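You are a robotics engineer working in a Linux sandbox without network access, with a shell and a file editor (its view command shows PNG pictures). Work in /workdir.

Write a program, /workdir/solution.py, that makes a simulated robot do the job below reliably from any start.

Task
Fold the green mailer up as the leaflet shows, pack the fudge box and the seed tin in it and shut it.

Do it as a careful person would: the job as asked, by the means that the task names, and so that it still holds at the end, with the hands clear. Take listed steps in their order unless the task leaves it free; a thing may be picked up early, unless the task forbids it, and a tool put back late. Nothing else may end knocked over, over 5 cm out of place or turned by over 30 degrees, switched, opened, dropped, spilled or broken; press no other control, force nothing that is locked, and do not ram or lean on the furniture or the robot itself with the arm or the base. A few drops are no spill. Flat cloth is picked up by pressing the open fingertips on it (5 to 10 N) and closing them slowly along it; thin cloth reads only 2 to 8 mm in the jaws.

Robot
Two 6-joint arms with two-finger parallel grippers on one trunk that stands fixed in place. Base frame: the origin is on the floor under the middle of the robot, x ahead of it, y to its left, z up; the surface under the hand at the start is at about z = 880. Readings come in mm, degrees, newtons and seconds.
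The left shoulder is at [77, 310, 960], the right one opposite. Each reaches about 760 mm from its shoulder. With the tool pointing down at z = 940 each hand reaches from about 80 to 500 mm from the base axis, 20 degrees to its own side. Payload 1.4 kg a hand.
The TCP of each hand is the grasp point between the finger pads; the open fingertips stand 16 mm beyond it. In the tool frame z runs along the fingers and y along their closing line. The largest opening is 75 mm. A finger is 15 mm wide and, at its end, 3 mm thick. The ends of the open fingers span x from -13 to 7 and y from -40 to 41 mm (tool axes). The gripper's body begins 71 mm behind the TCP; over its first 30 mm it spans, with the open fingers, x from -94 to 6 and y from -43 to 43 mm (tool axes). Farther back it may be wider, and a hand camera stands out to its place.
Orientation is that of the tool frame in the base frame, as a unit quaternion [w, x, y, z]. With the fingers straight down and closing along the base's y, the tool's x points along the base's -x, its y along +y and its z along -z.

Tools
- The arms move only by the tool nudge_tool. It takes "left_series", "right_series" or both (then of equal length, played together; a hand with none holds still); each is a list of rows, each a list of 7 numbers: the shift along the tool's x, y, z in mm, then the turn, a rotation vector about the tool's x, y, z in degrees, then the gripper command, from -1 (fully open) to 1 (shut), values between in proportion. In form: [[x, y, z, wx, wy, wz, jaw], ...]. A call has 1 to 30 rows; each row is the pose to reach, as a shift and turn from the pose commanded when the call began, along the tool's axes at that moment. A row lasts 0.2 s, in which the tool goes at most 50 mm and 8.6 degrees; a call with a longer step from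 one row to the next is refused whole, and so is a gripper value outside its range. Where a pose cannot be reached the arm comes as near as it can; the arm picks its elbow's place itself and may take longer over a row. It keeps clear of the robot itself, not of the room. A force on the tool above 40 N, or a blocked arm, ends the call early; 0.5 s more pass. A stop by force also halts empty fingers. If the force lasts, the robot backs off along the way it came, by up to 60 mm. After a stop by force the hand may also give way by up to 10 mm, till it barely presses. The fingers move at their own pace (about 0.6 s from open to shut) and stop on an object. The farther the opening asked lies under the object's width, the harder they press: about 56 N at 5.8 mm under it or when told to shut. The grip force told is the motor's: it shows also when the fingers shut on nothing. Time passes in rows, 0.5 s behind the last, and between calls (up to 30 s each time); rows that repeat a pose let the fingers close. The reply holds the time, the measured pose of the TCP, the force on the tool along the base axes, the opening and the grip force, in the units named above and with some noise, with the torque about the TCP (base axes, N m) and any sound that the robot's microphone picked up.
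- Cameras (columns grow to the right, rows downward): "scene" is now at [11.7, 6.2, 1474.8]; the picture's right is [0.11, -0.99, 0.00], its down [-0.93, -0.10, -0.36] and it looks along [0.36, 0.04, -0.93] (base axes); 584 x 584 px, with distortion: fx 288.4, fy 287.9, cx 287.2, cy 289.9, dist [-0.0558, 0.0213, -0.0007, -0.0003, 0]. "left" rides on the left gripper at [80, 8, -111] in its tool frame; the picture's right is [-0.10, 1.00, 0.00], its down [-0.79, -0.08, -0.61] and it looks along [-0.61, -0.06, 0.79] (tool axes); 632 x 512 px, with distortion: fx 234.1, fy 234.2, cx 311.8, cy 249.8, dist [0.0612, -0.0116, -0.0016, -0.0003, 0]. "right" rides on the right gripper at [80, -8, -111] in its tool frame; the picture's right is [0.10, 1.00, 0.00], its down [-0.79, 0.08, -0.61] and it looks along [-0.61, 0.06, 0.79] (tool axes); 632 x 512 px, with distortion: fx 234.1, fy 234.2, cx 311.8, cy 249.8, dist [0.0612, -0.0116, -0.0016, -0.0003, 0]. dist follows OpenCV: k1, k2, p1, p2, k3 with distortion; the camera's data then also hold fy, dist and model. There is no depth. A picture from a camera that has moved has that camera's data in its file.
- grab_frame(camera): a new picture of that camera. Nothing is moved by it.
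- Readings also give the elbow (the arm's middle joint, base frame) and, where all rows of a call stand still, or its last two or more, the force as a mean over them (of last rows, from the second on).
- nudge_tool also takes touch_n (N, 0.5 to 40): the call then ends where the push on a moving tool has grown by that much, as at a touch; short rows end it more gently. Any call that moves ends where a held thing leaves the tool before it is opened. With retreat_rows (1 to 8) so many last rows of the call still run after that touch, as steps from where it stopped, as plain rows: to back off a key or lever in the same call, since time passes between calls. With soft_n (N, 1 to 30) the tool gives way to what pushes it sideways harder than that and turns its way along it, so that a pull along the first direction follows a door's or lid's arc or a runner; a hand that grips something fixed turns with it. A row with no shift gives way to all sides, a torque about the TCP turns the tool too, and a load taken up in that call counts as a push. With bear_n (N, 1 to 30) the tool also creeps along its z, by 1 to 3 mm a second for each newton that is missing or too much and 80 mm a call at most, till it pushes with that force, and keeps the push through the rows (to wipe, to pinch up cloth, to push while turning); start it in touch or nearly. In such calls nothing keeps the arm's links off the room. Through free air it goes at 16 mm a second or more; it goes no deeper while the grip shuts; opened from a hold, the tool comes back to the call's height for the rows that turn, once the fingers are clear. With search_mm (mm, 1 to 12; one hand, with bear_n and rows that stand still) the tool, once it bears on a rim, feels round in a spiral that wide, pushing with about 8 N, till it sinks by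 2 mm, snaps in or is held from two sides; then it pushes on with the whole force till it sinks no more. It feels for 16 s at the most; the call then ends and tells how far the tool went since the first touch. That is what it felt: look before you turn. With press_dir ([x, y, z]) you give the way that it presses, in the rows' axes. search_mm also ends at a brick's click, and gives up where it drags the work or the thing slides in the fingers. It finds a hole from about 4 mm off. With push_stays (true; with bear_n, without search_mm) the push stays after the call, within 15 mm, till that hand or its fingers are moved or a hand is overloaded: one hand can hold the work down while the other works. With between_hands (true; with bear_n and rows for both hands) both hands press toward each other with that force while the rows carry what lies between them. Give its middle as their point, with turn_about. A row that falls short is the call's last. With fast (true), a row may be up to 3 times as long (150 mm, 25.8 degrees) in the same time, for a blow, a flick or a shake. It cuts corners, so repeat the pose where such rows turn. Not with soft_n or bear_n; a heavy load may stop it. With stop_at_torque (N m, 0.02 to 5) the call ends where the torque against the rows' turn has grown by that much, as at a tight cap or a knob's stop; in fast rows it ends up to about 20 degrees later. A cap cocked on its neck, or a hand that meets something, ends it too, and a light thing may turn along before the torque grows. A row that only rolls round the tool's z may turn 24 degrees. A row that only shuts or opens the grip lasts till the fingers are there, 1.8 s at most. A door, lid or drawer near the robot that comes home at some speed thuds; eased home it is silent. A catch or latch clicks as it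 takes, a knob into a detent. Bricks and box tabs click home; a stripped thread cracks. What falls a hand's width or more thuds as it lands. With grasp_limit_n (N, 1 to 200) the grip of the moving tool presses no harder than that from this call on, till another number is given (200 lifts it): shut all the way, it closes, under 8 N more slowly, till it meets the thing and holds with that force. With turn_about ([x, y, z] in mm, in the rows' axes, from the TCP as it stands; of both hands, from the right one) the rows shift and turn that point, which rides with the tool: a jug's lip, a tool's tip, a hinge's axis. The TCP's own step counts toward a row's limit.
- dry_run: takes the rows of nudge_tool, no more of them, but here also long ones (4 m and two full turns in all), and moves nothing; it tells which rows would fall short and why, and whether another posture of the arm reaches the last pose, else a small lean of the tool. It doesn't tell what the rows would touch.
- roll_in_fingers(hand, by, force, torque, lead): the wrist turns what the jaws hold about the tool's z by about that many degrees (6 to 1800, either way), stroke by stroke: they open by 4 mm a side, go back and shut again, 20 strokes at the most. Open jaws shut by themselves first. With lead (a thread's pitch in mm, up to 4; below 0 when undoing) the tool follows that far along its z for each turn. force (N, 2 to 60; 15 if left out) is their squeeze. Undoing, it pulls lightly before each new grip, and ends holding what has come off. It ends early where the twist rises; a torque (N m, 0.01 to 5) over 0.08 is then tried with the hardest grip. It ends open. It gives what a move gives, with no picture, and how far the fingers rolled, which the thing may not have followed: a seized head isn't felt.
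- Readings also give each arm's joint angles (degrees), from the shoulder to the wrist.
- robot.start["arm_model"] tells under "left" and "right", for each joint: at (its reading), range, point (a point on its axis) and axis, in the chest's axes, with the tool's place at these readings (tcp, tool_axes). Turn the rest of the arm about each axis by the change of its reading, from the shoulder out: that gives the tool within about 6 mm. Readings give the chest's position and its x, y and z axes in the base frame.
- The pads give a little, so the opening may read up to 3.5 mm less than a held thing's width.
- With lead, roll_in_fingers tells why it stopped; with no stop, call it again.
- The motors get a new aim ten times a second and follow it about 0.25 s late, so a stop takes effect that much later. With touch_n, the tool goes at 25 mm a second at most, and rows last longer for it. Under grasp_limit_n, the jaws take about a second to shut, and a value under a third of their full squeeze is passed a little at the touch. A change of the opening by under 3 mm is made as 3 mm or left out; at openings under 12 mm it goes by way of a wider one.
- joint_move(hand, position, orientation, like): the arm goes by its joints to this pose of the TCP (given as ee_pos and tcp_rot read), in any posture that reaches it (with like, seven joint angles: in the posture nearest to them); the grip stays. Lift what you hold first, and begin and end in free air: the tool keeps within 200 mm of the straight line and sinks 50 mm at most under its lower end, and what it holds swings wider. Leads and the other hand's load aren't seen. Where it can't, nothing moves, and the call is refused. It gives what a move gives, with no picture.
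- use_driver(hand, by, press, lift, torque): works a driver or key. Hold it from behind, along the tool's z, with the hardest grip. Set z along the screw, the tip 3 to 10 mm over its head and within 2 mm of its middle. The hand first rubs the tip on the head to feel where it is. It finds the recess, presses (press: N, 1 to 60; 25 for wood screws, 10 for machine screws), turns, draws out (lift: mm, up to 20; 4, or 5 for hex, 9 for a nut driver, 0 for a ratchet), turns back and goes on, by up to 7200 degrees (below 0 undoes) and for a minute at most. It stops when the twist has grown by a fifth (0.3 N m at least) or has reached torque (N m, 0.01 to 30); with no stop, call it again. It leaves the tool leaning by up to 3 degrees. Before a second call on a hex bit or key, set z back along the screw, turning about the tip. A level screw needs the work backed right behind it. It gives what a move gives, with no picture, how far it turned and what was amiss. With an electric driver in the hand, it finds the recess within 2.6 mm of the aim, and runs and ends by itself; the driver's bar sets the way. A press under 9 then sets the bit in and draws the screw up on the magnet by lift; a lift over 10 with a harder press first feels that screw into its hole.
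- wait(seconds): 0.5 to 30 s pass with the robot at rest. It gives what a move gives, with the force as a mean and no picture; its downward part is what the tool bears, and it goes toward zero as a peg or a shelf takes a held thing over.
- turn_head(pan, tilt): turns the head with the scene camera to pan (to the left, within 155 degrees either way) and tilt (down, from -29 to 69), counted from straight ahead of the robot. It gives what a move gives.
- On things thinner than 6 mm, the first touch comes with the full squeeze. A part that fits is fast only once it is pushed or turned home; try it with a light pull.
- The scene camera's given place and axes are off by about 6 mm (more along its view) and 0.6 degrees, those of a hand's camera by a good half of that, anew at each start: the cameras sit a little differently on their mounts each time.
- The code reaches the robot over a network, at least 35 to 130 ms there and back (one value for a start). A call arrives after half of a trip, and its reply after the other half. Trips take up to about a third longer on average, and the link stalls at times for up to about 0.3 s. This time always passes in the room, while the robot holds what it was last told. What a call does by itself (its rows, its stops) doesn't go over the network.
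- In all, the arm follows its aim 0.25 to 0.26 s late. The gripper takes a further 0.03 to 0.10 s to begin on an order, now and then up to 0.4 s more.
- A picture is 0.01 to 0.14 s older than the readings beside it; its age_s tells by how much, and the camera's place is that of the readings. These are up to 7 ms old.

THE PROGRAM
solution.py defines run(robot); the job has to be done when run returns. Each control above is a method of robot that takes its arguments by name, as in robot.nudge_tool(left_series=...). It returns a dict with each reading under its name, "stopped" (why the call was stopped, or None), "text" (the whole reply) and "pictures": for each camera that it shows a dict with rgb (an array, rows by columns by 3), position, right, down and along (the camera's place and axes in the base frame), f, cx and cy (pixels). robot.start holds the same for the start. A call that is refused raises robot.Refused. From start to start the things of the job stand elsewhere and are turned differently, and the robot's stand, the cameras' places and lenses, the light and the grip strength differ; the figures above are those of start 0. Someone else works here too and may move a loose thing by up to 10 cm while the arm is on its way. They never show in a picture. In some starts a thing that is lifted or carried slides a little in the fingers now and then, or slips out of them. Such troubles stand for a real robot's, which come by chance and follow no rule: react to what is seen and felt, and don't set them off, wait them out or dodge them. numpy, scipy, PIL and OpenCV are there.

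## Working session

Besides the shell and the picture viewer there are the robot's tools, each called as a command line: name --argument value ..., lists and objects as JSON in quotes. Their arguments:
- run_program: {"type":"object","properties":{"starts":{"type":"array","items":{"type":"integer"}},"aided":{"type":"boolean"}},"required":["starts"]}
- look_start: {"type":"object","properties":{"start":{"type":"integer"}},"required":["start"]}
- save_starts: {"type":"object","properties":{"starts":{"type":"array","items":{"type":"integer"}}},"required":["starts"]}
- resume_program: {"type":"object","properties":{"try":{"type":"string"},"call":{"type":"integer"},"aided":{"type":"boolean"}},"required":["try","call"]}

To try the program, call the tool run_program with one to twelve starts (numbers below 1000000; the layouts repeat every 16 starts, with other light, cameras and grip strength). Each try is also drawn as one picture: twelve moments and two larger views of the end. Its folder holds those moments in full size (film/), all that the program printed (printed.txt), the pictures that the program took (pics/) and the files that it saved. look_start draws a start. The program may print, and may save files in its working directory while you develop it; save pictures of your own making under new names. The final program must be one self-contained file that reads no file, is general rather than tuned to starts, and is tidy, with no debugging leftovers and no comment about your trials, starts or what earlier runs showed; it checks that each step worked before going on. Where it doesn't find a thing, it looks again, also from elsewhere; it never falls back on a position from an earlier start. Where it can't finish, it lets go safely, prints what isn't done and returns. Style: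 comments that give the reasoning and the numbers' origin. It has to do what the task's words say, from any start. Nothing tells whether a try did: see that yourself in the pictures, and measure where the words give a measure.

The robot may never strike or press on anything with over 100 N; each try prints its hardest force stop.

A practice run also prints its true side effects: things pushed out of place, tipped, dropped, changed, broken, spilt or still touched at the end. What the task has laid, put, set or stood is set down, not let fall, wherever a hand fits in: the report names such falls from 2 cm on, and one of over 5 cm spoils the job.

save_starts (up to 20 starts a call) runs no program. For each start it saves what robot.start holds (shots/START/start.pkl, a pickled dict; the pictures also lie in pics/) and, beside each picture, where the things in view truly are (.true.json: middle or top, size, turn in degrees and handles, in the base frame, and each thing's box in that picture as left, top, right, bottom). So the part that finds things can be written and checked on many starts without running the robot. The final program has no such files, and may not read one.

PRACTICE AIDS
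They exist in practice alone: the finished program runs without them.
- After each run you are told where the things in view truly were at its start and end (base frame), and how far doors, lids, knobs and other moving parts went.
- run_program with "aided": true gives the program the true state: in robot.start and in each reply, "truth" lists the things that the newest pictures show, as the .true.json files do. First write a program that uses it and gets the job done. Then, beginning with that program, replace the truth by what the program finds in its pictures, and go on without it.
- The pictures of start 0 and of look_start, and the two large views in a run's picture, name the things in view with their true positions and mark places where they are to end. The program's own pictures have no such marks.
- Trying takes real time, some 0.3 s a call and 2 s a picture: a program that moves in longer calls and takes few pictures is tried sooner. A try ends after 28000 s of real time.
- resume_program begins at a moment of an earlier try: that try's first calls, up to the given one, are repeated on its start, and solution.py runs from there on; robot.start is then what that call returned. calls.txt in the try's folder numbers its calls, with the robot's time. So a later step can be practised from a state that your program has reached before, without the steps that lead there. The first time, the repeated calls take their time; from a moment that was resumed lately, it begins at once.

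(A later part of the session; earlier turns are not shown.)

run_program --starts '[8,0,13,4]' --aided true

```text
start 8: the program ran to its end; ended at 280 s after 208 calls; force stops 1, the hardest at 47 N; side effects: none; picture: runs/059_start8/film.png
truly, at the start (base frame, mm): green mailer middle [329.0, 183.0, 741.0], turned -98.0 degrees; fudge box middle [489.0, -235.0, 759.0], turned -169.0 degrees; green mailer inside top [333.0, 183.0, 743.0], turned -98.0 degrees; seed tin middle [476.0, -136.0, 758.0], turned -176.0 degrees; coffee bean beaker middle [340.0, -650.0, 920.0], turned 90.0 degrees; sponge middle [485.0, -555.0, 896.0]; green mailer right outer wall middle [310.0, 43.0, 741.0], turned to 0.0 degrees (shut 90.0, open 0.0); green mailer front wall middle [231.0, 196.0, 741.0], turned to 0.0 degrees (shut 90.0, open 0.0); green mailer right front ear middle [214.0, 62.0, 741.0], turned to -0.0 degrees (shut 90.0, open 0.0); green mailer back wall middle [427.0, 170.0, 741.0], turned to -0.0 degrees (shut 90.0, open 0.0); green mailer right wall top middle [305.0, 8.0, 741.0], turned to 0.0 degrees (shut 90.0, open 0.0); green mailer right back ear middle [408.0, 37.0, 741.0], turned to 0.0 degrees (shut 90.0, open 0.0); green mailer right inner wall middle [301.0, -27.0, 741.0], turned to 0.0 degrees (shut 90.0, open 0.0); green mailer left outer wall middle [347.0, 323.0, 741.0], turned to 0.0 degrees (shut 90.0, open 0.0); green mailer left front ear middle [250.0, 330.0, 741.0], turned to -0.0 degrees (shut 90.0, open 0.0); green mailer lid middle [523.0, 157.0, 741.0], turned to 0.0 degrees (shut 90.0, open 0.0)
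truly, at the end (base frame, mm): green mailer middle [341.0, 97.0, 749.0], turned -93.0 degrees; fudge box middle [489.0, -235.0, 759.0], turned -169.0 degrees; green mailer inside top [345.0, 96.0, 750.0], turned -93.0 degrees; seed tin middle [476.0, -136.0, 758.0], turned -176.0 degrees; green mailer left front ear middle [275.0, 234.0, 789.0], turned to -18.1 degrees (shut 90.0, open 0.0); green mailer left inner wall middle [352.0, 308.0, 749.0], turned to -0.0 degrees (shut 90.0, open 0.0); green mailer left wall top middle [350.0, 273.0, 749.0], turned to -0.0 degrees (shut 90.0, open 0.0); green mailer right inner wall middle [330.0, -115.0, 749.0], turned to 0.3 degrees (shut 90.0, open 0.0); green mailer right wall top middle [331.0, -80.0, 749.0], turned to -0.3 degrees (shut 90.0, open 0.0); green mailer left outer wall middle [348.0, 237.0, 749.0], turned to 0.0 degrees (shut 90.0, open 0.0); green mailer right outer wall middle [333.0, -44.0, 749.0], turned to 0.0 degrees (shut 90.0, open 0.0); green mailer right front ear middle [258.0, -32.0, 789.0], turned to -22.8 degrees (shut 90.0, open 0.0); green mailer right back ear middle [431.0, -43.0, 743.0], turned to 0.9 degrees (shut 90.0, open 0.0); gift board middle [482.0, -186.0, 744.0], turned -172.0 degrees; green mailer left back ear middle [445.0, 226.0, 742.0], turned to 0.0 degrees (shut 90.0, open 0.0); green mailer front wall middle [277.0, 100.0, 789.0], turned to 87.2 degrees (shut 90.0, open 0.0)
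truly, parts that move: green mailer right outer wall turns from 90 (shut) to 0 (open) degrees: 0 at the start, -0.2 to 2.9 on the way, 0 at the end; green mailer front wall turns from 90 (shut) to 0 (open) degrees: 0 at the start, 0 to 151.4 on the way, 87.2 at the end; green mailer right front ear turns from 90 (shut) to 0 (open) degrees: -0 at the start, -46 to -0 on the way, -22.8 at the end; green mailer back wall turns from 90 (shut) to 0 (open) degrees: -0 at the start, -0 to 31.3 on the way, 7.7 at the end; green mailer right wall top turns from 90 (shut) to 0 (open) degrees: 0 at the start, -0.4 to 0 on the way, -0.3 at the end; green mailer right back ear turns from 90 (shut) to 0 (open) degrees: 0 at the start, 0 to 5.4 on the way, 0.9 at the end; green mailer right inner wall turns from 90 (shut) to 0 (open) degrees: 0 at the start, 0 to 0.4 on the way, 0.3 at the end; green mailer left outer wall turns from 90 (shut) to 0 (open) degrees: 0 at the start, 0 to 3 on the way, 0 at the end
raise the front wall: stopped in row 15 (left hand): the force on the tool passed its limit at 47 N (the readings are from after the stop); the commanded pose is now the measured one

start 0: the program ran to its end; ended at 210 s after 130 calls; force stops 0; side effects: none; picture: runs/059_start0/film.png
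truly, at the start (base frame, mm): green mailer middle [352.0, 92.0, 741.0], turned -76.0 degrees; fudge box middle [465.0, -228.0, 759.0], turned 94.0 degrees; green mailer inside top [356.0, 93.0, 743.0], turned -76.0 degrees; seed tin middle [565.0, -226.0, 758.0], turned 87.0 degrees; coffee bean beaker middle [390.0, -600.0, 920.0], turned 90.0 degrees; sponge middle [535.0, -505.0, 896.0]; green mailer left inner wall middle [299.0, 298.0, 741.0], turned to 0.0 degrees (shut 90.0, open 0.0); green mailer left wall top middle [308.0, 263.0, 741.0], turned to 0.0 degrees (shut 90.0, open 0.0); green mailer left outer wall middle [317.0, 229.0, 741.0], turned to 0.0 degrees (shut 90.0, open 0.0); green mailer left back ear middle [413.0, 247.0, 741.0], turned to 0.0 degrees (shut 90.0, open 0.0); green mailer left front ear middle [224.0, 198.0, 741.0], turned to -0.0 degrees (shut 90.0, open 0.0); green mailer left lid wing middle [513.0, 259.0, 741.0], turned to 0.0 degrees (shut 90.0, open 0.0); gift board middle [515.0, -227.0, 744.0], turned 91.0 degrees
truly, at the end (base frame, mm): green mailer middle [360.0, 114.0, 748.0], turned -95.0 degrees; fudge box middle [465.0, -228.0, 759.0], turned 94.0 degrees; green mailer inside top [364.0, 114.0, 749.0], turned -95.0 degrees; seed tin middle [565.0, -226.0, 758.0], turned 87.0 degrees; green mailer left front ear middle [298.0, 254.0, 786.0], turned to -15.0 degrees (shut 90.0, open 0.0); green mailer left inner wall middle [379.0, 325.0, 748.0], turned to -0.0 degrees (shut 90.0, open 0.0); green mailer right inner wall middle [341.0, -97.0, 748.0], turned to 0.3 degrees (shut 90.0, open 0.0); green mailer left wall top middle [375.0, 290.0, 748.0], turned to -0.0 degrees (shut 90.0, open 0.0); green mailer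 right wall top middle [344.0, -62.0, 748.0], turned to -0.3 degrees (shut 90.0, open 0.0); green mailer left outer wall middle [372.0, 255.0, 748.0], turned to 0.0 degrees (shut 90.0, open 0.0); green mailer right outer wall middle [347.0, -26.0, 748.0], turned to 0.0 degrees (shut 90.0, open 0.0); green mailer right front ear middle [274.0, -13.0, 786.0], turned to -15.0 degrees (shut 90.0, open 0.0); green mailer right back ear middle [445.0, -29.0, 742.0], turned to 0.0 degrees (shut 90.0, open 0.0); green mailer front wall middle [294.0, 120.0, 787.0], turned to 85.1 degrees (shut 90.0, open 0.0); green mailer left back ear middle [469.0, 240.0, 742.0], turned to 0.1 degrees (shut 90.0, open 0.0); green mailer right lid wing middle [546.0, -24.0, 742.0], turned to 0.0 degrees (shut 90.0, open 0.0)
truly, parts that move: green mailer left inner wall turns from 90 (shut) to 0 (open) degrees: 0 at the start, 0 to 0 on the way, -0 at the end; green mailer left wall top turns from 90 (shut) to 0 (open) degrees: 0 at the start, 0 to 0 on the way, -0 at the end; green mailer left outer wall turns from 90 (shut) to 0 (open) degrees: 0 at the start, 0 to 3.6 on the way, 0 at the end; green mailer left back ear turns from 90 (shut) to 0 (open) degrees: 0 at the start, 0 to 0.1 on the way, 0.1 at the end; green mailer left front ear turns from 90 (shut) to 0 (open) degrees: -0 at the start, -33.8 to -0 on the way, -15 at the end; green mailer left lid wing turns from 90 (shut) to 0 (open) degrees: 0 at the start, 0 to 37.6 on the way, 37.5 at the end; green mailer right inner wall turns from 90 (shut) to 0 (open) degrees: 0 at the start, 0 to 0.4 on the way, 0.3 at the end; green mailer right front ear turns from 90 (shut) to 0 (open) degrees: -0 at the start, -33.8 to -0 on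 the way, -15 at the end

start 13: the program ran to its end; ended at 221 s after 131 calls; force stops 0; side effects: none; picture: runs/059_start13/film.png
truly, at the start (base frame, mm): green mailer middle [466.0, 216.0, 741.0], turned -88.0 degrees; fudge box middle [380.0, -174.0, 759.0], turned 16.0 degrees; green mailer inside top [470.0, 217.0, 743.0], turned -88.0 degrees; seed tin middle [402.0, -271.0, 758.0], turned 9.0 degrees; green mailer front wall middle [367.0, 213.0, 741.0], turned to 0.0 degrees (shut 90.0, open 0.0); green mailer right front ear middle [373.0, 78.0, 741.0], turned to -0.0 degrees (shut 90.0, open 0.0); green mailer right outer wall middle [471.0, 75.0, 741.0], turned to 0.0 degrees (shut 90.0, open 0.0); gift board middle [391.0, -222.0, 744.0], turned 13.0 degrees; green mailer left front ear middle [363.0, 347.0, 741.0], turned to -0.0 degrees (shut 90.0, open 0.0); green mailer right inner wall middle [474.0, 4.0, 741.0], turned to 0.0 degrees (shut 90.0, open 0.0); green mailer right wall top middle [473.0, 40.0, 741.0], turned to 0.0 degrees (shut 90.0, open 0.0); green mailer left outer wall middle [460.0, 357.0, 741.0], turned to 0.0 degrees (shut 90.0, open 0.0); green mailer back wall middle [565.0, 220.0, 741.0], turned to -0.0 degrees (shut 90.0, open 0.0); green mailer right back ear middle [569.0, 85.0, 741.0], turned to 0.0 degrees (shut 90.0, open 0.0); green mailer left wall top middle [459.0, 393.0, 741.0], turned to 0.0 degrees (shut 90.0, open 0.0); green mailer left back ear middle [558.0, 355.0, 741.0], turned to 0.0 degrees (shut 90.0, open 0.0)
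truly, at the end (base frame, mm): green mailer middle [361.0, 140.0, 749.0], turned -95.0 degrees; fudge box middle [380.0, -174.0, 759.0], turned 16.0 degrees; green mailer inside top [365.0, 139.0, 750.0], turned -95.0 degrees; seed tin middle [402.0, -271.0, 758.0], turned 9.0 degrees; green mailer left front ear middle [302.0, 279.0, 788.0], turned to -5.6 degrees (shut 90.0, open 0.0); green mailer left inner wall middle [378.0, 351.0, 749.0], turned to 0.0 degrees (shut 90.0, open 0.0); green mailer left wall top middle [375.0, 316.0, 749.0], turned to 0.0 degrees (shut 90.0, open 0.0); green mailer right inner wall middle [344.0, -72.0, 749.0], turned to 0.3 degrees (shut 90.0, open 0.0); green mailer right wall top middle [347.0, -37.0, 749.0], turned to -0.3 degrees (shut 90.0, open 0.0); green mailer left outer wall middle [372.0, 280.0, 749.0], turned to -0.0 degrees (shut 90.0, open 0.0); green mailer right outer wall middle [350.0, -1.0, 749.0], turned to 0.0 degrees (shut 90.0, open 0.0); green mailer right front ear middle [281.0, 11.0, 788.0], turned to -5.6 degrees (shut 90.0, open 0.0); green mailer right back ear middle [447.0, -3.0, 742.0], turned to 0.0 degrees (shut 90.0, open 0.0); gift board middle [391.0, -223.0, 744.0], turned 13.0 degrees; green mailer front wall middle [295.0, 145.0, 789.0], turned to 82.1 degrees (shut 90.0, open 0.0); green mailer left back ear middle [469.0, 266.0, 742.0], turned to 0.0 degrees (shut 90.0, open 0.0)
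truly, parts that move: green mailer front wall turns from 90 (shut) to 0 (open) degrees: 0 at the start, 0 to 143.2 on the way, 82.1 at the end; green mailer right front ear turns from 90 (shut) to 0 (open) degrees: -0 at the start, -18.5 to -0 on the way, -5.6 at the end; green mailer right outer wall turns from 90 (shut) to 0 (open) degrees: 0 at the start, -0.1 to 2.7 on the way, 0 at the end; green mailer left front ear turns from 90 (shut) to 0 (open) degrees: -0 at the start, -18.5 to -0 on the way, -5.6 at the end; green mailer right inner wall turns from 90 (shut) to 0 (open) degrees: 0 at the start, 0 to 0.4 on the way, 0.3 at the end; green mailer right wall top turns from 90 (shut) to 0 (open) degrees: 0 at the start, -0.4 to 0 on the way, -0.3 at the end; green mailer left outer wall turns from 90 (shut) to 0 (open) degrees: 0 at the start, 0 to 2.8 on the way, -0 at the end; green mailer back wall turns from 90 (shut) to 0 (open) degrees: -0 at the start, -0 to 31.4 on the way, 7.4 at the end

start 4: the program ran to its end; ended at 240 s after 157 calls; force stops 0; side effects: none; picture: runs/059_start4/film.png
truly, at the start (base frame, mm): green mailer middle [484.0, 166.0, 741.0], turned -62.0 degrees; fudge box middle [507.0, -293.0, 759.0], turned 24.0 degrees; green mailer inside top [487.0, 168.0, 743.0], turned -62.0 degrees; seed tin middle [543.0, -386.0, 758.0], turned 17.0 degrees; green mailer left inner wall middle [385.0, 353.0, 741.0], turned to 0.0 degrees (shut 90.0, open 0.0); green mailer left wall top middle [401.0, 322.0, 741.0], turned to 0.0 degrees (shut 90.0, open 0.0); coffee bean beaker middle [440.0, -700.0, 920.0], turned 90.0 degrees; green mailer left outer wall middle [418.0, 290.0, 741.0], turned to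 0.0 degrees (shut 90.0, open 0.0); green mailer left back ear middle [507.0, 331.0, 741.0], turned to 0.0 degrees (shut 90.0, open 0.0); green mailer left front ear middle [335.0, 239.0, 741.0], turned to -0.0 degrees (shut 90.0, open 0.0); green mailer left lid wing middle [602.0, 365.0, 741.0], turned to 0.0 degrees (shut 90.0, open 0.0); sponge middle [585.0, -605.0, 896.0]; gift board middle [525.0, -340.0, 744.0], turned 21.0 degrees; green mailer back wall middle [572.0, 212.0, 741.0], turned to -0.0 degrees (shut 90.0, open 0.0); green mailer front wall middle [397.0, 120.0, 741.0], turned to 0.0 degrees (shut 90.0, open 0.0); green mailer lid middle [658.0, 257.0, 741.0], turned to 0.0 degrees (shut 90.0, open 0.0)
truly, at the end (base frame, mm): green mailer middle [350.0, 117.0, 751.0], turned -92.0 degrees; fudge box middle [507.0, -293.0, 759.0], turned 24.0 degrees; green mailer inside top [354.0, 117.0, 752.0], turned -92.0 degrees; seed tin middle [543.0, -386.0, 758.0], turned 17.0 degrees; green mailer left front ear middle [282.0, 253.0, 791.0], turned to -12.1 degrees (shut 90.0, open 0.0); green mailer left inner wall middle [356.0, 329.0, 751.0], turned to 0.0 degrees (shut 90.0, open 0.0); green mailer left wall top middle [355.0, 294.0, 751.0], turned to 0.0 degrees (shut 90.0, open 0.0); green mailer right inner wall middle [344.0, -95.0, 751.0], turned to 0.2 degrees (shut 90.0, open 0.0); green mailer right wall top middle [345.0, -60.0, 751.0], turned to -0.3 degrees (shut 90.0, open 0.0); green mailer left outer wall middle [354.0, 258.0, 751.0], turned to 0.1 degrees (shut 90.0, open 0.0); green mailer right front ear middle [274.0, -15.0, 791.0], turned to -12.1 degrees (shut 90.0, open 0.0); green mailer right outer wall middle [346.0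, -24.0, 751.0], turned to 0.0 degrees (shut 90.0, open 0.0); green mailer right back ear middle [443.0, -21.0, 742.0], turned to -0.1 degrees (shut 90.0, open 0.0); green mailer left back ear middle [451.0, 249.0, 743.0], turned to 0.6 degrees (shut 90.0, open 0.0); green mailer front wall middle [285.0, 119.0, 792.0], turned to 83.1 degrees (shut 90.0, open 0.0); green mailer right lid wing middle [544.0, -10.0, 742.0], turned to -0.0 degrees (shut 90.0, open 0.0)
truly, parts that move: green mailer left inner wall turns from 90 (shut) to 0 (open) degrees: 0 at the start, 0 to 0 on the way, 0 at the end; green mailer left wall top turns from 90 (shut) to 0 (open) degrees: 0 at the start, 0 to 0 on the way, 0 at the end; green mailer left outer wall turns from 90 (shut) to 0 (open) degrees: 0 at the start, 0 to 2.8 on the way, 0.1 at the end; green mailer left back ear turns from 90 (shut) to 0 (open) degrees: 0 at the start, 0 to 0.6 on the way, 0.6 at the end; green mailer left front ear turns from 90 (shut) to 0 (open) degrees: -0 at the start, -28.4 to -0 on the way, -12.1 at the end; green mailer left lid wing turns from 90 (shut) to 0 (open) degrees: 0 at the start, 0 to 38.1 on the way, 38 at the end; green mailer back wall turns from 90 (shut) to 0 (open) degrees: -0 at the start, -0 to 32.1 on the way, 8.9 at the end; green mailer front wall turns from 90 (shut) to 0 (open) degrees: 0 at the start, 0 to 147.3 on the way, 83.1 at the end
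```

```bash
cd /workdir; dev/lg runs/059_start8 | grep -v travel: | head -100
```

```text
runs/059_start8
CAL [0.5, 0.6, -0.1, 0.9, 2.6, 0.2, -0.3, 0.1, -0.2, -3.8, -0.6, -0.8, 0.2, -0.3, -0.0] [0.3, 0.2, 0.2, 0.4, 0.9, -1.3, 0.4, -0.1, 0.2, 3.3, -1.5, -0.5, -0.2, -0.4, -0.1] [ 0.5 -1.4  0.2  0.   0.   0.6]
== 0 raise the front wall from call 28 t=36
   look 32 approach moved[0.5 0.9 0. ] err[ 1.  -0.5  0.6] 6s
[33 46] feel_table:987<push_blank l[-204 -76 7] d[-1 -1 -1] F[-1 0 2] w0.0
[34 47] feel_table:987<push_blank l[-204 -76 4] d[-1 -1 0] F[0 1 1] w0.0
[35 48] feel_table:987<push_blank l[-204 -76 3] d[-1 -1 -1] F[0 1 2] w0.0
[36 49] feel_table:987<push_blank l[-204 -77 1] d[-1 0 -1] F[1 -1 8] w0.0
[37 51] push_blank:1032<raise_front l[-201 -71 1] d[-4 31 -1] F[0 -11 10] w0.0
[38 52] push_blank:1033<raise_front l[-205 -54 46] d[0 1 1] F[-2 0 -3] w0.0 M[330 183 741]-98
   look 41 push_blank moved[-0.4  1.2 -0.4] err[ 0.8 -0.3  0.3] 5s
   look 45 approach moved[-0.5 -0.3  0. ] err[ 0.3 -0.6  0.3] 5s
[46 55] feel_table:987<push_blank l[-206 -77 8] d[1 0 -2] F[1 0 2] w0.0
[47 56] feel_table:987<push_blank l[-206 -77 5] d[1 0 -1] F[1 1 2] w0.0
[48 57] feel_table:987<push_blank l[-206 -77 4] d[1 0 -2] F[1 -1 1] w0.0
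[49 58] feel_table:987<push_blank l[-205 -78 1] d[0 1 -1] F[0 -1 4] w0.0
[50 58] feel_table:987<push_blank l[-206 -78 0] d[1 1 -2] F[2 -3 20] w0.0
[51 60] push_blank:1032<raise_front l[-203 -74 1] d[-2 31 -1] F[-2 -10 14] w0.0
[52 62] push_blank:1033<raise_front l[-206 -56 46] d[1 1 1] F[-1 1 -2] w0.0
   look 55 push_blank moved[0.3 0.3 0. ] err[ 0.6 -0.3  0.3] 6s
   look 59 approach moved[-0.1 -0.4  0. ] err[ 0.4 -0.7  0.3] 5s
[60 65] feel_table:987<push_blank l[-207 -78 5] d[2 1 1] F[0 0 1] w0.0
[61 66] feel_table:987<push_blank l[-206 -78 4] d[1 1 0] F[0 0 2] w0.0
[62 67] feel_table:987<push_blank l[-206 -78 1] d[1 1 1] F[1 -2 3] w0.0
[63 67] feel_table:987<push_blank l[-206 -78 1] d[1 1 -1] F[2 -2 12] w0.0
[64 69] push_blank:1032<raise_front l[-203 -72 1] d[-2 29 -1] F[-3 -5 9] w0.0
[65 71] push_blank:1033<raise_front l[-206 -55 46] d[1 0 1] F[0 1 -2] w0.0 M[330 183 742]-98
   look 68 push_blank moved[ 0.2  0.7 -0.2] err[ 0.6 -0.   0.1] 6s
   look 72 approach moved[-0.2 -0.4  0. ] err[ 0.4 -0.4  0.2] 7s
[73 74] feel_table:987<push_blank l[-206 -77 7] d[1 0 -1] F[1 0 2] w0.0
[74 75] feel_table:987<push_blank l[-205 -77 5] d[0 0 -1] F[-1 -1 2] w0.0
[75 76] feel_table:987<push_blank l[-206 -77 2] d[1 0 0] F[1 -1 1] w0.0
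[76 76] feel_table:987<push_blank l[-206 -77 1] d[1 0 -1] F[1 -1 8] w0.0
[77 78] push_blank:1032<raise_front l[-203 -71 1] d[-2 28 -1] F[-1 -9 10] w0.0
[78 80] push_blank:1033<raise_front l[-205 -58 45] d[0 2 2] F[-1 0 -3] w0.0
   look 81 push_blank moved[ 0.3  0.8 -0.1] err[0.7 0.4 0. ] 6s
   look 86 approach moved[-1.  -0.6  0. ] err[-0.3 -0.2  0.1] 6s
[87 89] raise_front:1135 r[-35 82 -4] d[-10 4 10] F[6 -2 26] w0.0
[88 90] feel_table:987<raise_front l[-84 -102 9] d[1 0 1] F[1 0 2] w75.0
[89 91] feel_table:987<raise_front l[-84 -102 7] d[1 0 1] F[1 0 2] w75.0
[90 92] feel_table:987<raise_front l[-84 -102 5] d[1 0 0] F[0 0 5] w75.0
[91 92] feel_table:987<raise_front l[-83 -102 5] d[0 0 -1] F[-4 0 15] w74.8
[92 94] raise_front:1138 l[-82 -97 4] d[-1 7 1] F[-2 -5 5] w75.0
[93 95] raise_front:1140 l[-82 -91 5] d[-1 -3 -5] F[-4 -6 15] w75.0 r[-36 79 -5] d[-9 7 11] F[4 2 27] w0.0
[94 99] raise_front:1143 l[-82 -58 116] d[-1 -4 -3] F[-1 -6 0] w75.0 M[341 182 776]-98/31 ROW=3 FR=6 BA=31 LOW=3
[95 102] raise_front:1146 l[-82 -92 8] d[-1 3 0] F[1 -2 3] w75.0 M[331 184 745]-98/3 ROW=1 FR=1 BA=3 LOW=1
[96 103] raise_front:1148 l[-83 -89 10] d[0 -5 -2] F[2 -9 -1] w75.0 M[331 184 746]-98/4
[97 105] raise_front:1149 r[-40 61 0] d[-9 3 11] F[4 1 27] w44.9 M[332 184 746]-98/4
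[98 106] raise_front:1150 r[-40 57 -1] d[-1 5 10] F[1 3 22] w45.0 M[332 184 742]-99 FR=12 BA=7
[99 108] raise_front:1151 l[-86 -71 47] d[3 -13 -2] F[1 -3 -3] w67.3 M[333 185 742]-99/1 FR=46
[100 115] raise_front:1153 l[-85 -8 32] d[1 -1 -3] F[-6 -9 24] w21.3 r[-39 62 -2] d[-2 0 9] F[1 0 20] w45.4 M[334 185 741]-99 FR=151 RFE=-46 BA=5 LFE=-38
[101 117] raise_front:1153 l[-85 -8 32] d[1 -1 -3] F[-6 -10 25] w21.3 r[-39 62 -2] d[-2 0 9] F[0 0 19] w45.4
[102 119] raise_front:1156 l[-84 -76 93] d[0 1 3] F[0 0 -2] w21.4 FR=87 LFE=-18
[103 120] raise_front:1158 r[-38 62 55] d[-3 1 2] F[4 -2 -1] w45.4 M[326 172 749]-99/6 BA=7
   look 108 step moved[12.4 -2.5 -0.8] err[ 0.6 -0.3  0.2] TILT=5/0 FR=70/87 BA=6/7 LFE=-4/-18 RFE=-3/-23 5s
   look 113 approach moved[-0.1 -0.4 -0. ] err[ 0.5 -0.7  0.2] TILT=6/0 FR=70/87 LFE=-6/-18 RFE=-3/-23 5s
[114 133] raise_front:1135 r[-33 56 -2] d[-12 7 12] F[5 -1 28] w45.8 M[326 172 741]-99
[115 135] raise_front:1138 l[-84 -58 60] d[-1 -12 -4] F[-1 -1 7] w21.9 FR=110
[116 136] raise_front:1151 l[-90 -51 54] d[6 -32 -7] F[0 -1 0] w63.0 FR=87
!! raise the front wall: stopped in row 15 (left hand): the force on the tool passed its limit at 47 N (the readings are from after the stop); the commanded pose is now the measured one
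[117 140] raise_front:1153 l[-86 -5 38] d[0 0 0] F[-1 -5 12] w22.3 r[-43 61 6] d[0 0 0] F[0 0 5] w46.0 M[328 168 741]-100 FR=150 RFE=-40 BA=5 LFE=-36
   >> stopped in row 15 (left hand): the force on the tool passed its limit at 47 N (the readings are from after the stop); the commanded pose is now the measured one
[118 142] release:839 l[-103 -31 92] d[0 0 3] F[0 1 -4] w38.4 M[328 169 742]-100 FR=88 RFE=-23 LFE=-18
[119 144] release:839 r[3 58 47] d[-7 2 10] F[-6 4 -2] w46.0 M[327 167 748]-100/6 BA=6
   look 126 step moved[ 5.   1.3 -0.9] err[ 0.8 -1.1  0.3] TILT=5/0 FR=87/88 BA=6/6 RFE=-9/-23 5s
== 1 raise the back wall from call 126 t=149
   look 130 approach moved[-0.8 -0.3  0. ] err[ 0.  -1.5  0.3] TILT=5/0 RFE=-13/-23 5s
[131 155] pinch:978<hold_front r[-44 -78 44] d[0 -1 -1] F[3 -1 1] w2.2 M[331 166 748]-100/6 FR=82
[132 156] hold_front:1051<slide r[34 -68 32] d[1 0 0] F[-4 1 0] w2.2 M[336 100 742]-91/1 FR=86
[133 157] hold_front:1052<slide r[37 -69 29] d[-2 1 1] F[4 -3 5] w2.2 M[335 98 741]-91
[134 159] release:839<slide r[63 -69 87] d[0 -2 1] F[-3 1 -1] w38.2 M[336 98 749]-91/7
   look 139 approach moved[ 2.2 -1.8 -1. ] err[ 0.3 -2.8  0. ] TILT=7/0 RFE=-14/-23 5s
[141 168] raise_back:1191 r[58 -37 -3] d[-13 5 8] F[3 0 28] w0.0 M[335 98 741]-91
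[142 172] raise_back:1192 l[-99 106 137] d[-1 2 2] F[0 4 -2] w0.0 M[342 93 741]-95 RBE=5 LW=31
[143 174] raise_back:1194 l[-107 191 73] d[0 2 -3] F[-1 1 1] w0.0 LI=-2
[144 175] raise_back:1196 r[47 -31 77] d[-2 -1 3] F[0 -2 -1] w0.0 M[341 92 742]-95
[146 178] raise_back:1191 r[188 -33 0] d[-10 1 5] F[2 0 28] w0.0
[147 185] raise_back:1192 l[-100 -36 101] d[0 2 3] F[0 0 0] w0.0
[148 186] raise_back:1192 l[-100 -36 101] d[0 2 3] F[0 0 1] w0.0
[149 189] raise_back:1194 l[-100 157 114] d[0 1 -1] F[0 -4 2] w0.0
[150 190] raise_back:1196 r[180 -31 79] d[-2 -1 1] F[-1 4 -1] w0.0 M[340 91 742]-95
[151 191] raise_back:1198 l[-167 127 163] d[0 0 3] F[-1 2 -2] w0.0
   look 156 step moved[ 6.5  6.9 -3.6] err[-0.2 -0.1  0.4] TILT=0/0 BA=8/7 LI=-4/-2 LW=29/31 6s
   look 160 approach moved[-1.2 -0.2 -0. ] err[-1.4 -0.3  0.3] 5s
[161 202] pinch:978<hold_front r[87 -70 30] d[0 1 0] F[1 0 1] w2.2 M[341 92 742]-95
[162 203] hold_front:1051<slide r[75 -67 32] d[0 -1 0] F[3 -3 2] w2.2 M[340 108 743]-92/1 RBE=1
[163 204] hold_front:1052<slide r[76 -68 29] d[-1 0 1] F[1 -1 7] w2.2 M[338 107 741]-92
[164 206] release:839<slide r[103 -69 87] d[0 -2 1] F[-4 3 -1] w38.2 M[339 107 748]-92/6
   look 169 approach moved[ 3.9  6.  -1.5] err[0.9 2.  0.5] BA=0/7 6s
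[171 215] raise_back:1191 r[56 -38 -3] d[-11 6 7] F[2 0 27] w0.0 M[338 107 741]-92
[172 219] raise_back:1192 l[-99 107 137] d[-1 1 2] F[-1 4 -2] w0.0 M[341 106 741]-93 BA=3 LW=37
[173 221] raise_back:1194 l[-107 193 73] d[0 0 -2] F[0 -5 2] w0.0
[174 222] raise_back:1196 r[47 -31 78] d[-2 -1 2] F[0 0 -2] w0.0 M[341 104 748]-93/6 BA=7
[176 225] raise_back:1191 r[187 -34 0] d[-9 2 5] F[3 1 28] w0.0 M[340 103 742]-93
[177 232] raise_back:1192 l[-100 -35 99] d[0 2 5] F[0 0 2] w0.0 M[340 104 742]-93
[178 234] raise_back:1192 l[-100 -35 100] d[0 2 5] F[1 0 2] w0.0
[179 236] raise_back:1194 l[-98 155 114] d[-2 2 -1] F[1 -4 2] w0.0
[180 237] raise_back:1196 r[180 -32 78] d[-2 0 2] F[-1 1 -3] w0.0 M[340 102 749]-93/6
[181 238] raise_back:1198 l[-167 126 163] d[0 1 3] F[0 1 -2] w0.0
   look 186 step moved[ 4.4  0.3 -1. ] err[0.3 1.2 0.5] FR=93/87 BA=-0/8 LI=-0/-2 LW=36/37 5s
```

```bash
cd /workdir; for s in 0 13 4; do dev/lg runs/059_start$s | grep -v 'travel:\|feel_table' | awk '/== 1/{f=1} f{n++} n<13'; done
```

```text
runs/059_start0
CAL [-0.2, 0.0, 0.2, 0.3, 0.4, 2.8, -0.4, -0.4, 0.9, 1.5, 1.6, 2.6, -0.3, 0.3, 0.2] [-0.6, 0.4, -0.4, -0.8, -2.2, -1.2, 0.5, 0.4, -0.9, -3.6, -0.5, 5.3, -0.1, -0.0, -0.1] [ 0.4 -0.2  0.7  0.   0.   0.7]
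== 0 raise the front wall from call 28 t=37
   look 33 approach moved[-0.6  0.2  0. ] err[-0.2  0.   0.7] 7s
[34 50] raise_front:1135 l[-6 83 2] d[6 3 4] F[0 -1 26] w0.0 M[352 92 742]-76
[40 56] raise_front:1138 r[39 -98 5] d[-1 9 1] F[2 -2 2] w75.0
[41 58] raise_front:1140 l[-6 80 2] d[6 6 4] F[1 4 26] w0.0 r[39 -89 7] d[0 -4 -4] F[6 -11 11] w75.0
[42 62] raise_front:1143 r[40 -57 115] d[-2 -5 -2] F[1 -9 0] w75.0 M[362 95 776]-75/31 LOW=4 BA=31 FR=6 ROW=3
[43 64] raise_front:1146 r[38 -91 10] d[1 1 0] F[1 -6 3] w75.0 M[353 92 746]-75/4 LOW=1 BA=4 FR=1 ROW=1
[44 66] raise_front:1148 r[38 -87 12] d[0 -6 -2] F[-2 -4 -2] w75.0
[45 67] raise_front:1149 l[-12 61 8] d[4 4 3] F[-3 2 24] w45.7
[46 69] raise_front:1150 l[-13 56 1] d[21 6 9] F[-10 6 34] w45.9 M[354 92 741]-75 BA=7 FR=13
[47 71] raise_front:1151 r[42 -69 48] d[-3 -15 -2] F[0 -5 -4] w67.3 M[354 91 741]-75 FR=49
[48 78] raise_front:1153 l[-13 58 -1] d[21 4 8] F[-8 2 32] w46.2 r[34 -9 36] d[5 0 -4] F[-1 -6 12] w22.3 LFE=-33 RFE=-33 BA=2 FR=148
[49 79] raise_front:1153 l[-13 58 -1] d[21 4 8] F[-8 2 32] w46.2 r[34 -9 35] d[5 0 -4] F[-1 -5 12] w22.3
[50 82] raise_front:1156 r[39 -74 98] d[0 -1 1] F[1 -2 -2] w22.3 LFE=-15 RFE=-15 FR=85
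[51 83] raise_front:1158 l[7 62 55] d[1 -1 2] F[2 3 -3] w46.2 M[355 91 748]-75/6 BA=6
   look 56 step moved[2.8 1.3 0.9] err[ 0.9 -1.4  0.6] TILT=6/0 FR=85/85 BA=6/6 RFE=-1/-15 8s
== 1 raise the back wall from call 56 t=87
   look 60 approach moved[-1.1 -0.1 -0.1] err[-0.2 -1.5  0.5] TILT=6/0 RFE=-4/-15 7s
[61 92] pinch:978<hold_front r[129 -44 44] d[0 1 -1] F[0 1 1] w2.2 M[356 91 748]-75/6 FR=82
[62 94] hold_front:1051<slide r[75 -69 33] d[0 1 -1] F[3 -2 2] w2.2 M[354 130 742]-90/1 FR=87
[63 94] hold_front:1052<slide r[76 -69 30] d[-1 1 0] F[0 0 11] w2.2 M[354 130 742]-90
[64 96] release:839<slide r[102 -70 87] d[1 0 1] F[-3 1 -1] w38.2 M[354 130 749]-90/6
   look 69 approach moved[-0.8 -2.2 -0.5] err[-0.8 -1.2 -0.5] TILT=6/0 RFE=-6/-15 7s
[71 105] raise_back:1191 r[56 -36 -3] d[-11 4 8] F[4 -1 26] w0.0 M[354 130 741]-90
[72 110] raise_back:1192 l[-98 106 137] d[-2 2 2] F[-1 4 -2] w0.0 M[360 126 741]-94 LW=31
[73 112] raise_back:1194 l[-106 192 73] d[-1 1 -2] F[0 -1 2] w0.0 LI=-2
[74 113] raise_back:1196 r[46 -31 78] d[-1 -1 2] F[0 0 -3] w0.0 M[359 124 747]-94/4
[76 116] raise_back:1191 r[188 -35 -1] d[-10 3 6] F[2 1 27] w0.0 M[359 124 742]-94
runs/059_start13
CAL [-0.2, -0.0, -0.1, 1.3, -1.3, -3.7, 0.0, -0.0, 0.1, -0.4, -2.8, -2.5, 0.2, 0.1, 0.1] [-0.2, 0.1, -0.2, -2.3, -0.8, 0.1, 0.0, 0.0, -0.1, 1.5, 0.7, 0.5, 0.2, -0.1, 0.1] [-0.2  0.3  0.1  0.   0.   0.2]
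== 0 raise the front wall from call 28 t=39
   look 33 approach moved[-0.6 -0.2  0. ] err[-0.8  0.1  0.2] 6s
[34 54] raise_front:1135 l[-4 81 1] d[4 5 5] F[0 -3 25] w0.0 M[466 216 742]-88
[41 61] raise_front:1138 r[37 -91 8] d[1 1 -1] F[5 -4 2] w75.1
[42 63] raise_front:1140 l[-3 78 0] d[3 8 6] F[-2 1 24] w0.0 r[38 -87 8] d[0 -6 -5] F[2 -8 4] w75.1
[43 67] raise_front:1143 r[40 -55 119] d[-2 -7 -5] F[4 -10 3] w75.1 M[476 217 776]-88/32 FR=6 ROW=3 LOW=3 BA=31
[44 70] raise_front:1146 r[36 -90 12] d[2 0 -2] F[5 -6 2] w75.1 M[466 216 747]-88/4 FR=1 ROW=1 LOW=1 BA=4
[45 71] raise_front:1148 r[37 -85 13] d[1 -9 -3] F[1 -9 -1] w75.1
[46 73] raise_front:1149 l[3 65 5] d[1 -1 6] F[-1 1 22] w45.6
[47 74] raise_front:1150 l[2 36 2] d[-6 26 7] F[-1 1 24] w45.6 M[468 215 741]-87 FR=13 BA=7
[48 77] raise_front:1151 r[43 -67 45] d[-5 -17 1] F[0 -4 -5] w67.3 M[471 215 741]-86 FR=44
[49 84] raise_front:1153 l[-2 50 2] d[-2 13 5] F[1 -2 22] w45.6 r[37 -12 32] d[3 4 0] F[1 -6 12] w22.4 M[473 215 741]-86 FR=143 RFE=-18 LFE=-18
[50 85] raise_front:1153 l[-2 50 2] d[-2 13 5] F[1 -2 23] w45.6 r[37 -12 32] d[3 4 0] F[0 -6 12] w22.4
[51 87] raise_front:1156 r[39 -73 97] d[0 -2 3] F[-1 1 -2] w21.8 FR=82 RFE=-6 LFE=-6
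[52 89] raise_front:1158 l[-4 62 55] d[0 1 3] F[0 0 -2] w45.6 M[473 217 751]-86/8
   look 57 step moved[0.4 5.5 2.1] err[ 0.3 -1.5  0.3] TILT=8/0 FR=82/82 BA=8/8 7s
== 1 raise the back wall from call 57 t=94
   look 61 approach moved[-0.6  1.5  0. ] err[-0.4  0.   0.3] TILT=8/0 7s
[62 99] pinch:978<hold_front r[13 58 48] d[0 3 -1] F[-2 2 0] w2.0 M[475 217 749]-86/7
[63 102] hold_front:1051<slide r[74 -66 31] d[1 -2 1] F[-3 4 0] w2.0 M[356 151 742]-90 FR=87
[64 103] hold_front:1052<slide r[75 -66 30] d[0 -2 0] F[-2 1 9] w2.0 M[357 150 742]-90
[65 104] release:839<slide r[102 -69 87] d[1 -1 1] F[-4 2 -2] w38.1 M[358 151 751]-91/8 FR=83
   look 70 approach moved[-0.9  2.8 -0.8] err[ 0.1 -0.2  0.2] TILT=8/0 7s
[72 113] raise_back:1191 r[54 -35 -3] d[-9 3 8] F[2 0 26] w0.0 M[357 151 741]-91
[73 117] raise_back:1192 l[-99 107 137] d[-1 1 2] F[-2 5 -2] w0.0 M[363 146 741]-95 LW=32
[74 119] raise_back:1194 l[-106 193 74] d[-1 0 -3] F[1 0 1] w0.0 LI=-2
[75 121] raise_back:1196 r[46 -30 77] d[-1 -2 3] F[2 -1 -1] w0.0 M[363 144 748]-94/6
[77 124] raise_back:1191 r[187 -34 -1] d[-9 2 5] F[3 0 28] w0.0 M[362 144 742]-94
runs/059_start4
CAL [-0.2, -0.1, -0.3, 6.6, -0.8, 1.2, -0.1, -0.3, 1.0, 1.5, 1.2, 0.1, -0.4, -0.0, 0.1] [-0.4, 0.2, -0.4, -1.8, 0.4, 2.5, 0.1, 0.3, -1.0, -1.7, 0.9, 1.9, -0.0, 0.0, 0.2] [ 1.8  1.5 -0.1  0.   0.  -0.4]
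== 0 raise the front wall from call 28 t=34
   look 33 approach moved[-0.3  0.6 -0.1] err[ 1.5  2.  -0.5] 7s
[34 49] raise_front:1135 l[-7 86 1] d[7 0 5] F[-2 -2 22] w0.0 M[484 166 742]-62
[41 56] raise_front:1138 r[39 -93 13] d[-1 2 0] F[1 -7 1] w74.9
[42 57] raise_front:1140 l[-6 81 -1] d[6 5 7] F[0 3 24] w0.0 r[41 -90 14] d[-3 -5 -5] F[-1 -13 2] w74.9
[43 61] raise_front:1143 r[41 -57 125] d[-3 -6 -6] F[1 -12 2] w74.9 M[494 171 777]-62/32 LOW=3 BA=32 FR=6 ROW=3
[44 64] raise_front:1146 r[38 -92 17] d[0 1 -2] F[0 -7 2] w74.9 M[485 166 752]-62/9 BA=9 FR=1
[45 66] raise_front:1148 r[40 -81 23] d[-2 -14 -7] F[-1 -3 0] w74.9
[46 67] raise_front:1149 l[-12 64 6] d[4 1 5] F[-4 0 22] w45.1 M[485 166 753]-62/10
[47 68] raise_front:1150 l[-14 55 -2] d[22 6 11] F[-9 5 32] w45.4 M[485 166 747]-62/5 LOW=1 FR=16
[48 71] raise_front:1151 r[43 -66 54] d[-4 -19 -3] F[0 -5 -4] w67.2 M[485 165 742]-62 FR=54 ROW=1
[49 78] raise_front:1153 l[-13 59 -2] d[21 3 9] F[-6 2 28] w45.6 r[37 -19 29] d[2 10 3] F[2 -6 15] w22.1 M[485 165 741]-62 LFE=-28 BA=1 FR=147 RFE=-28
[50 79] raise_front:1153 l[-13 59 -2] d[21 3 9] F[-6 1 30] w45.6 r[37 -19 29] d[2 10 3] F[1 -7 14] w22.1
[51 82] raise_front:1156 r[38 -76 100] d[1 1 0] F[0 1 -3] w21.6 LFE=-12 FR=85 RFE=-12
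[52 83] raise_front:1158 l[5 62 54] d[3 -1 4] F[0 0 -3] w45.6 M[485 164 747]-62/5 BA=5
   look 57 step moved[ 1.  -1.9  0.5] err[ 0.3  0.2 -0.1] TILT=5/0 FR=85/85 BA=5/5 RFE=-3/-12 8s
== 1 raise the back wall from call 57 t=87
   look 61 approach moved[ 0.1  0.6 -0.1] err[ 0.4  0.7 -0.1] 7s
[62 93] pinch:978<hold_front r[60 106 41] d[2 3 0] F[-1 3 0] w2.2 M[483 163 747]-63/5
[63 96] hold_front:1051<slide r[73 -68 33] d[2 0 -1] F[-2 3 1] w2.2 M[352 125 744]-90/2
[64 97] hold_front:1052<slide r[77 -70 28] d[-2 2 2] F[2 -1 5] w2.2 M[350 122 742]-91 FR=88
[65 99] release:839<slide r[113 -69 81] d[0 -1 0] F[-2 2 -2] w38.2 M[351 122 748]-91/5 FR=85
   look 70 approach moved[ 7.9 -2.7 -1.2] err[-0.1  1.3 -0.2] TILT=5/0 6s
[72 108] raise_back:1191 r[55 -37 -3] d[-10 5 8] F[3 0 26] w0.0 M[350 121 741]-91
[73 112] raise_back:1192 l[-99 105 139] d[-1 3 0] F[-1 3 -2] w0.0 M[356 117 741]-95 LW=32
[74 114] raise_back:1194 l[-108 192 75] d[1 1 -4] F[0 -5 1] w0.0
[75 115] raise_back:1196 r[47 -33 76] d[-2 1 4] F[0 0 -2] w0.0 M[355 115 746]-94/4
[77 119] raise_back:1191 r[188 -34 -1] d[-10 2 6] F[2 -1 28] w0.0 M[355 114 742]-94
```

```bash
cd /workdir; grep -n -i -A42 'def back' dev/steps.py | head -90
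```

```text
(no output)
```

```bash
cd /workdir; grep -n '^def \|^    def ' dev/steps.py; ls dev/old; grep -l -i 'back' dev/old/*
```

```text
3:def pinch(b, h, M, other={}):
8:def ear_pose(H, sg, th, wall, r=50, off=7, F=0.):
11:def ears(b, h, M, hold=7, bw=73):
18:def ear_grip(h, M, wall, ear, r=44, up=0., lean=38, out=0.):
23:    def __init__(s, h, M): s.H = Side(h, M)
24:    def one(s, c, lam, F=(0, 0), w=0.): return s.H([c[0], -15, c[1]], rotv(V, -lam) @ orient(0, 12, -90), [F[0], 0, F[1]], w=w)
25:    def jaws(s, I, O, F):
28:def raise_side(b, h, M, roll=7, z=6, press=8, lean=10):
37:def roll_over(b, h, M):
44:def lift(T, d): return pose(np.eye(3), [0, 0, d]) @ T
45:def pack(b, h, M, name, u):
57:def onlid(a, s, d, lid=0): return apply(frames({'back': 89, 'lid': lid})['lid'], [-a, 131.5 + s, d]) * [-1, 1, 1] + [0, 0, 1.45]
58:def onflap(a, lid, flap, d, off): return apply(frames({'back': 89, 'lid': lid, 'flap': flap})['flap'], [a, 261.5 + d, -off]) + [0, 0, 1.45]
59:def pinch_flap(b, h, M):
63:def fork(b, h, M):
69:def straddle(H, lid, flap, lu, r=40, az=180):
72:def on_lid(H, lid, lv, lu, w, s=90, off=0, F=None, az=180):
74:def on_corner(H, lid, flap, lu, w, off=0, F=None, d=14):
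c1.py
c2.py
c3.py
c4.py
c5.py
c6.py
c7.py
c8.py
c9.py
e1.py
e10.py
e11.py
e12.py
e13.py
e14.py
e15.py
e16.py
e17.py
e18.py
e19.py
e2.py
e20.py
e21.py
e22.py
e23.py
e24.py
e25.py
e26.py
e27.py
e28.py
e29.py
e3.py
e30.py
e31.py
e32.py
e33.py
e34.py
e35.py
e36.py
e37.py
e4.py
e5.py
e6.py
e7.py
e8.py
e9.py
mk.py
p1.py
p10.py
p11.py
p12.py
p13.py
p14.py
p2.py
p3.py
p4.py
p5.py
p6.py
p7.py
p8.py
p9.py
t1.py
t2.py
t3.py
t4.py
t5.py
t6.py
t7.py
dev/old/c3.py
dev/old/e11.py
dev/old/e16.py
dev/old/e17.py
dev/old/e18.py
dev/old/e19.py
dev/old/e20.py
dev/old/e21.py
dev/old/e22.py
dev/old/e24.py
dev/old/e26.py
dev/old/e29.py
dev/old/e30.py
dev/old/e32.py
dev/old/e33.py
dev/old/e35.py
dev/old/p1.py
dev/old/p10.py
dev/old/p12.py
dev/old/p13.py
dev/old/p2.py
dev/old/p3.py
dev/old/p4.py
dev/old/p5.py
dev/old/p6.py
dev/old/p7.py
dev/old/p8.py
dev/old/p9.py
dev/old/t4.py
dev/old/t5.py
```

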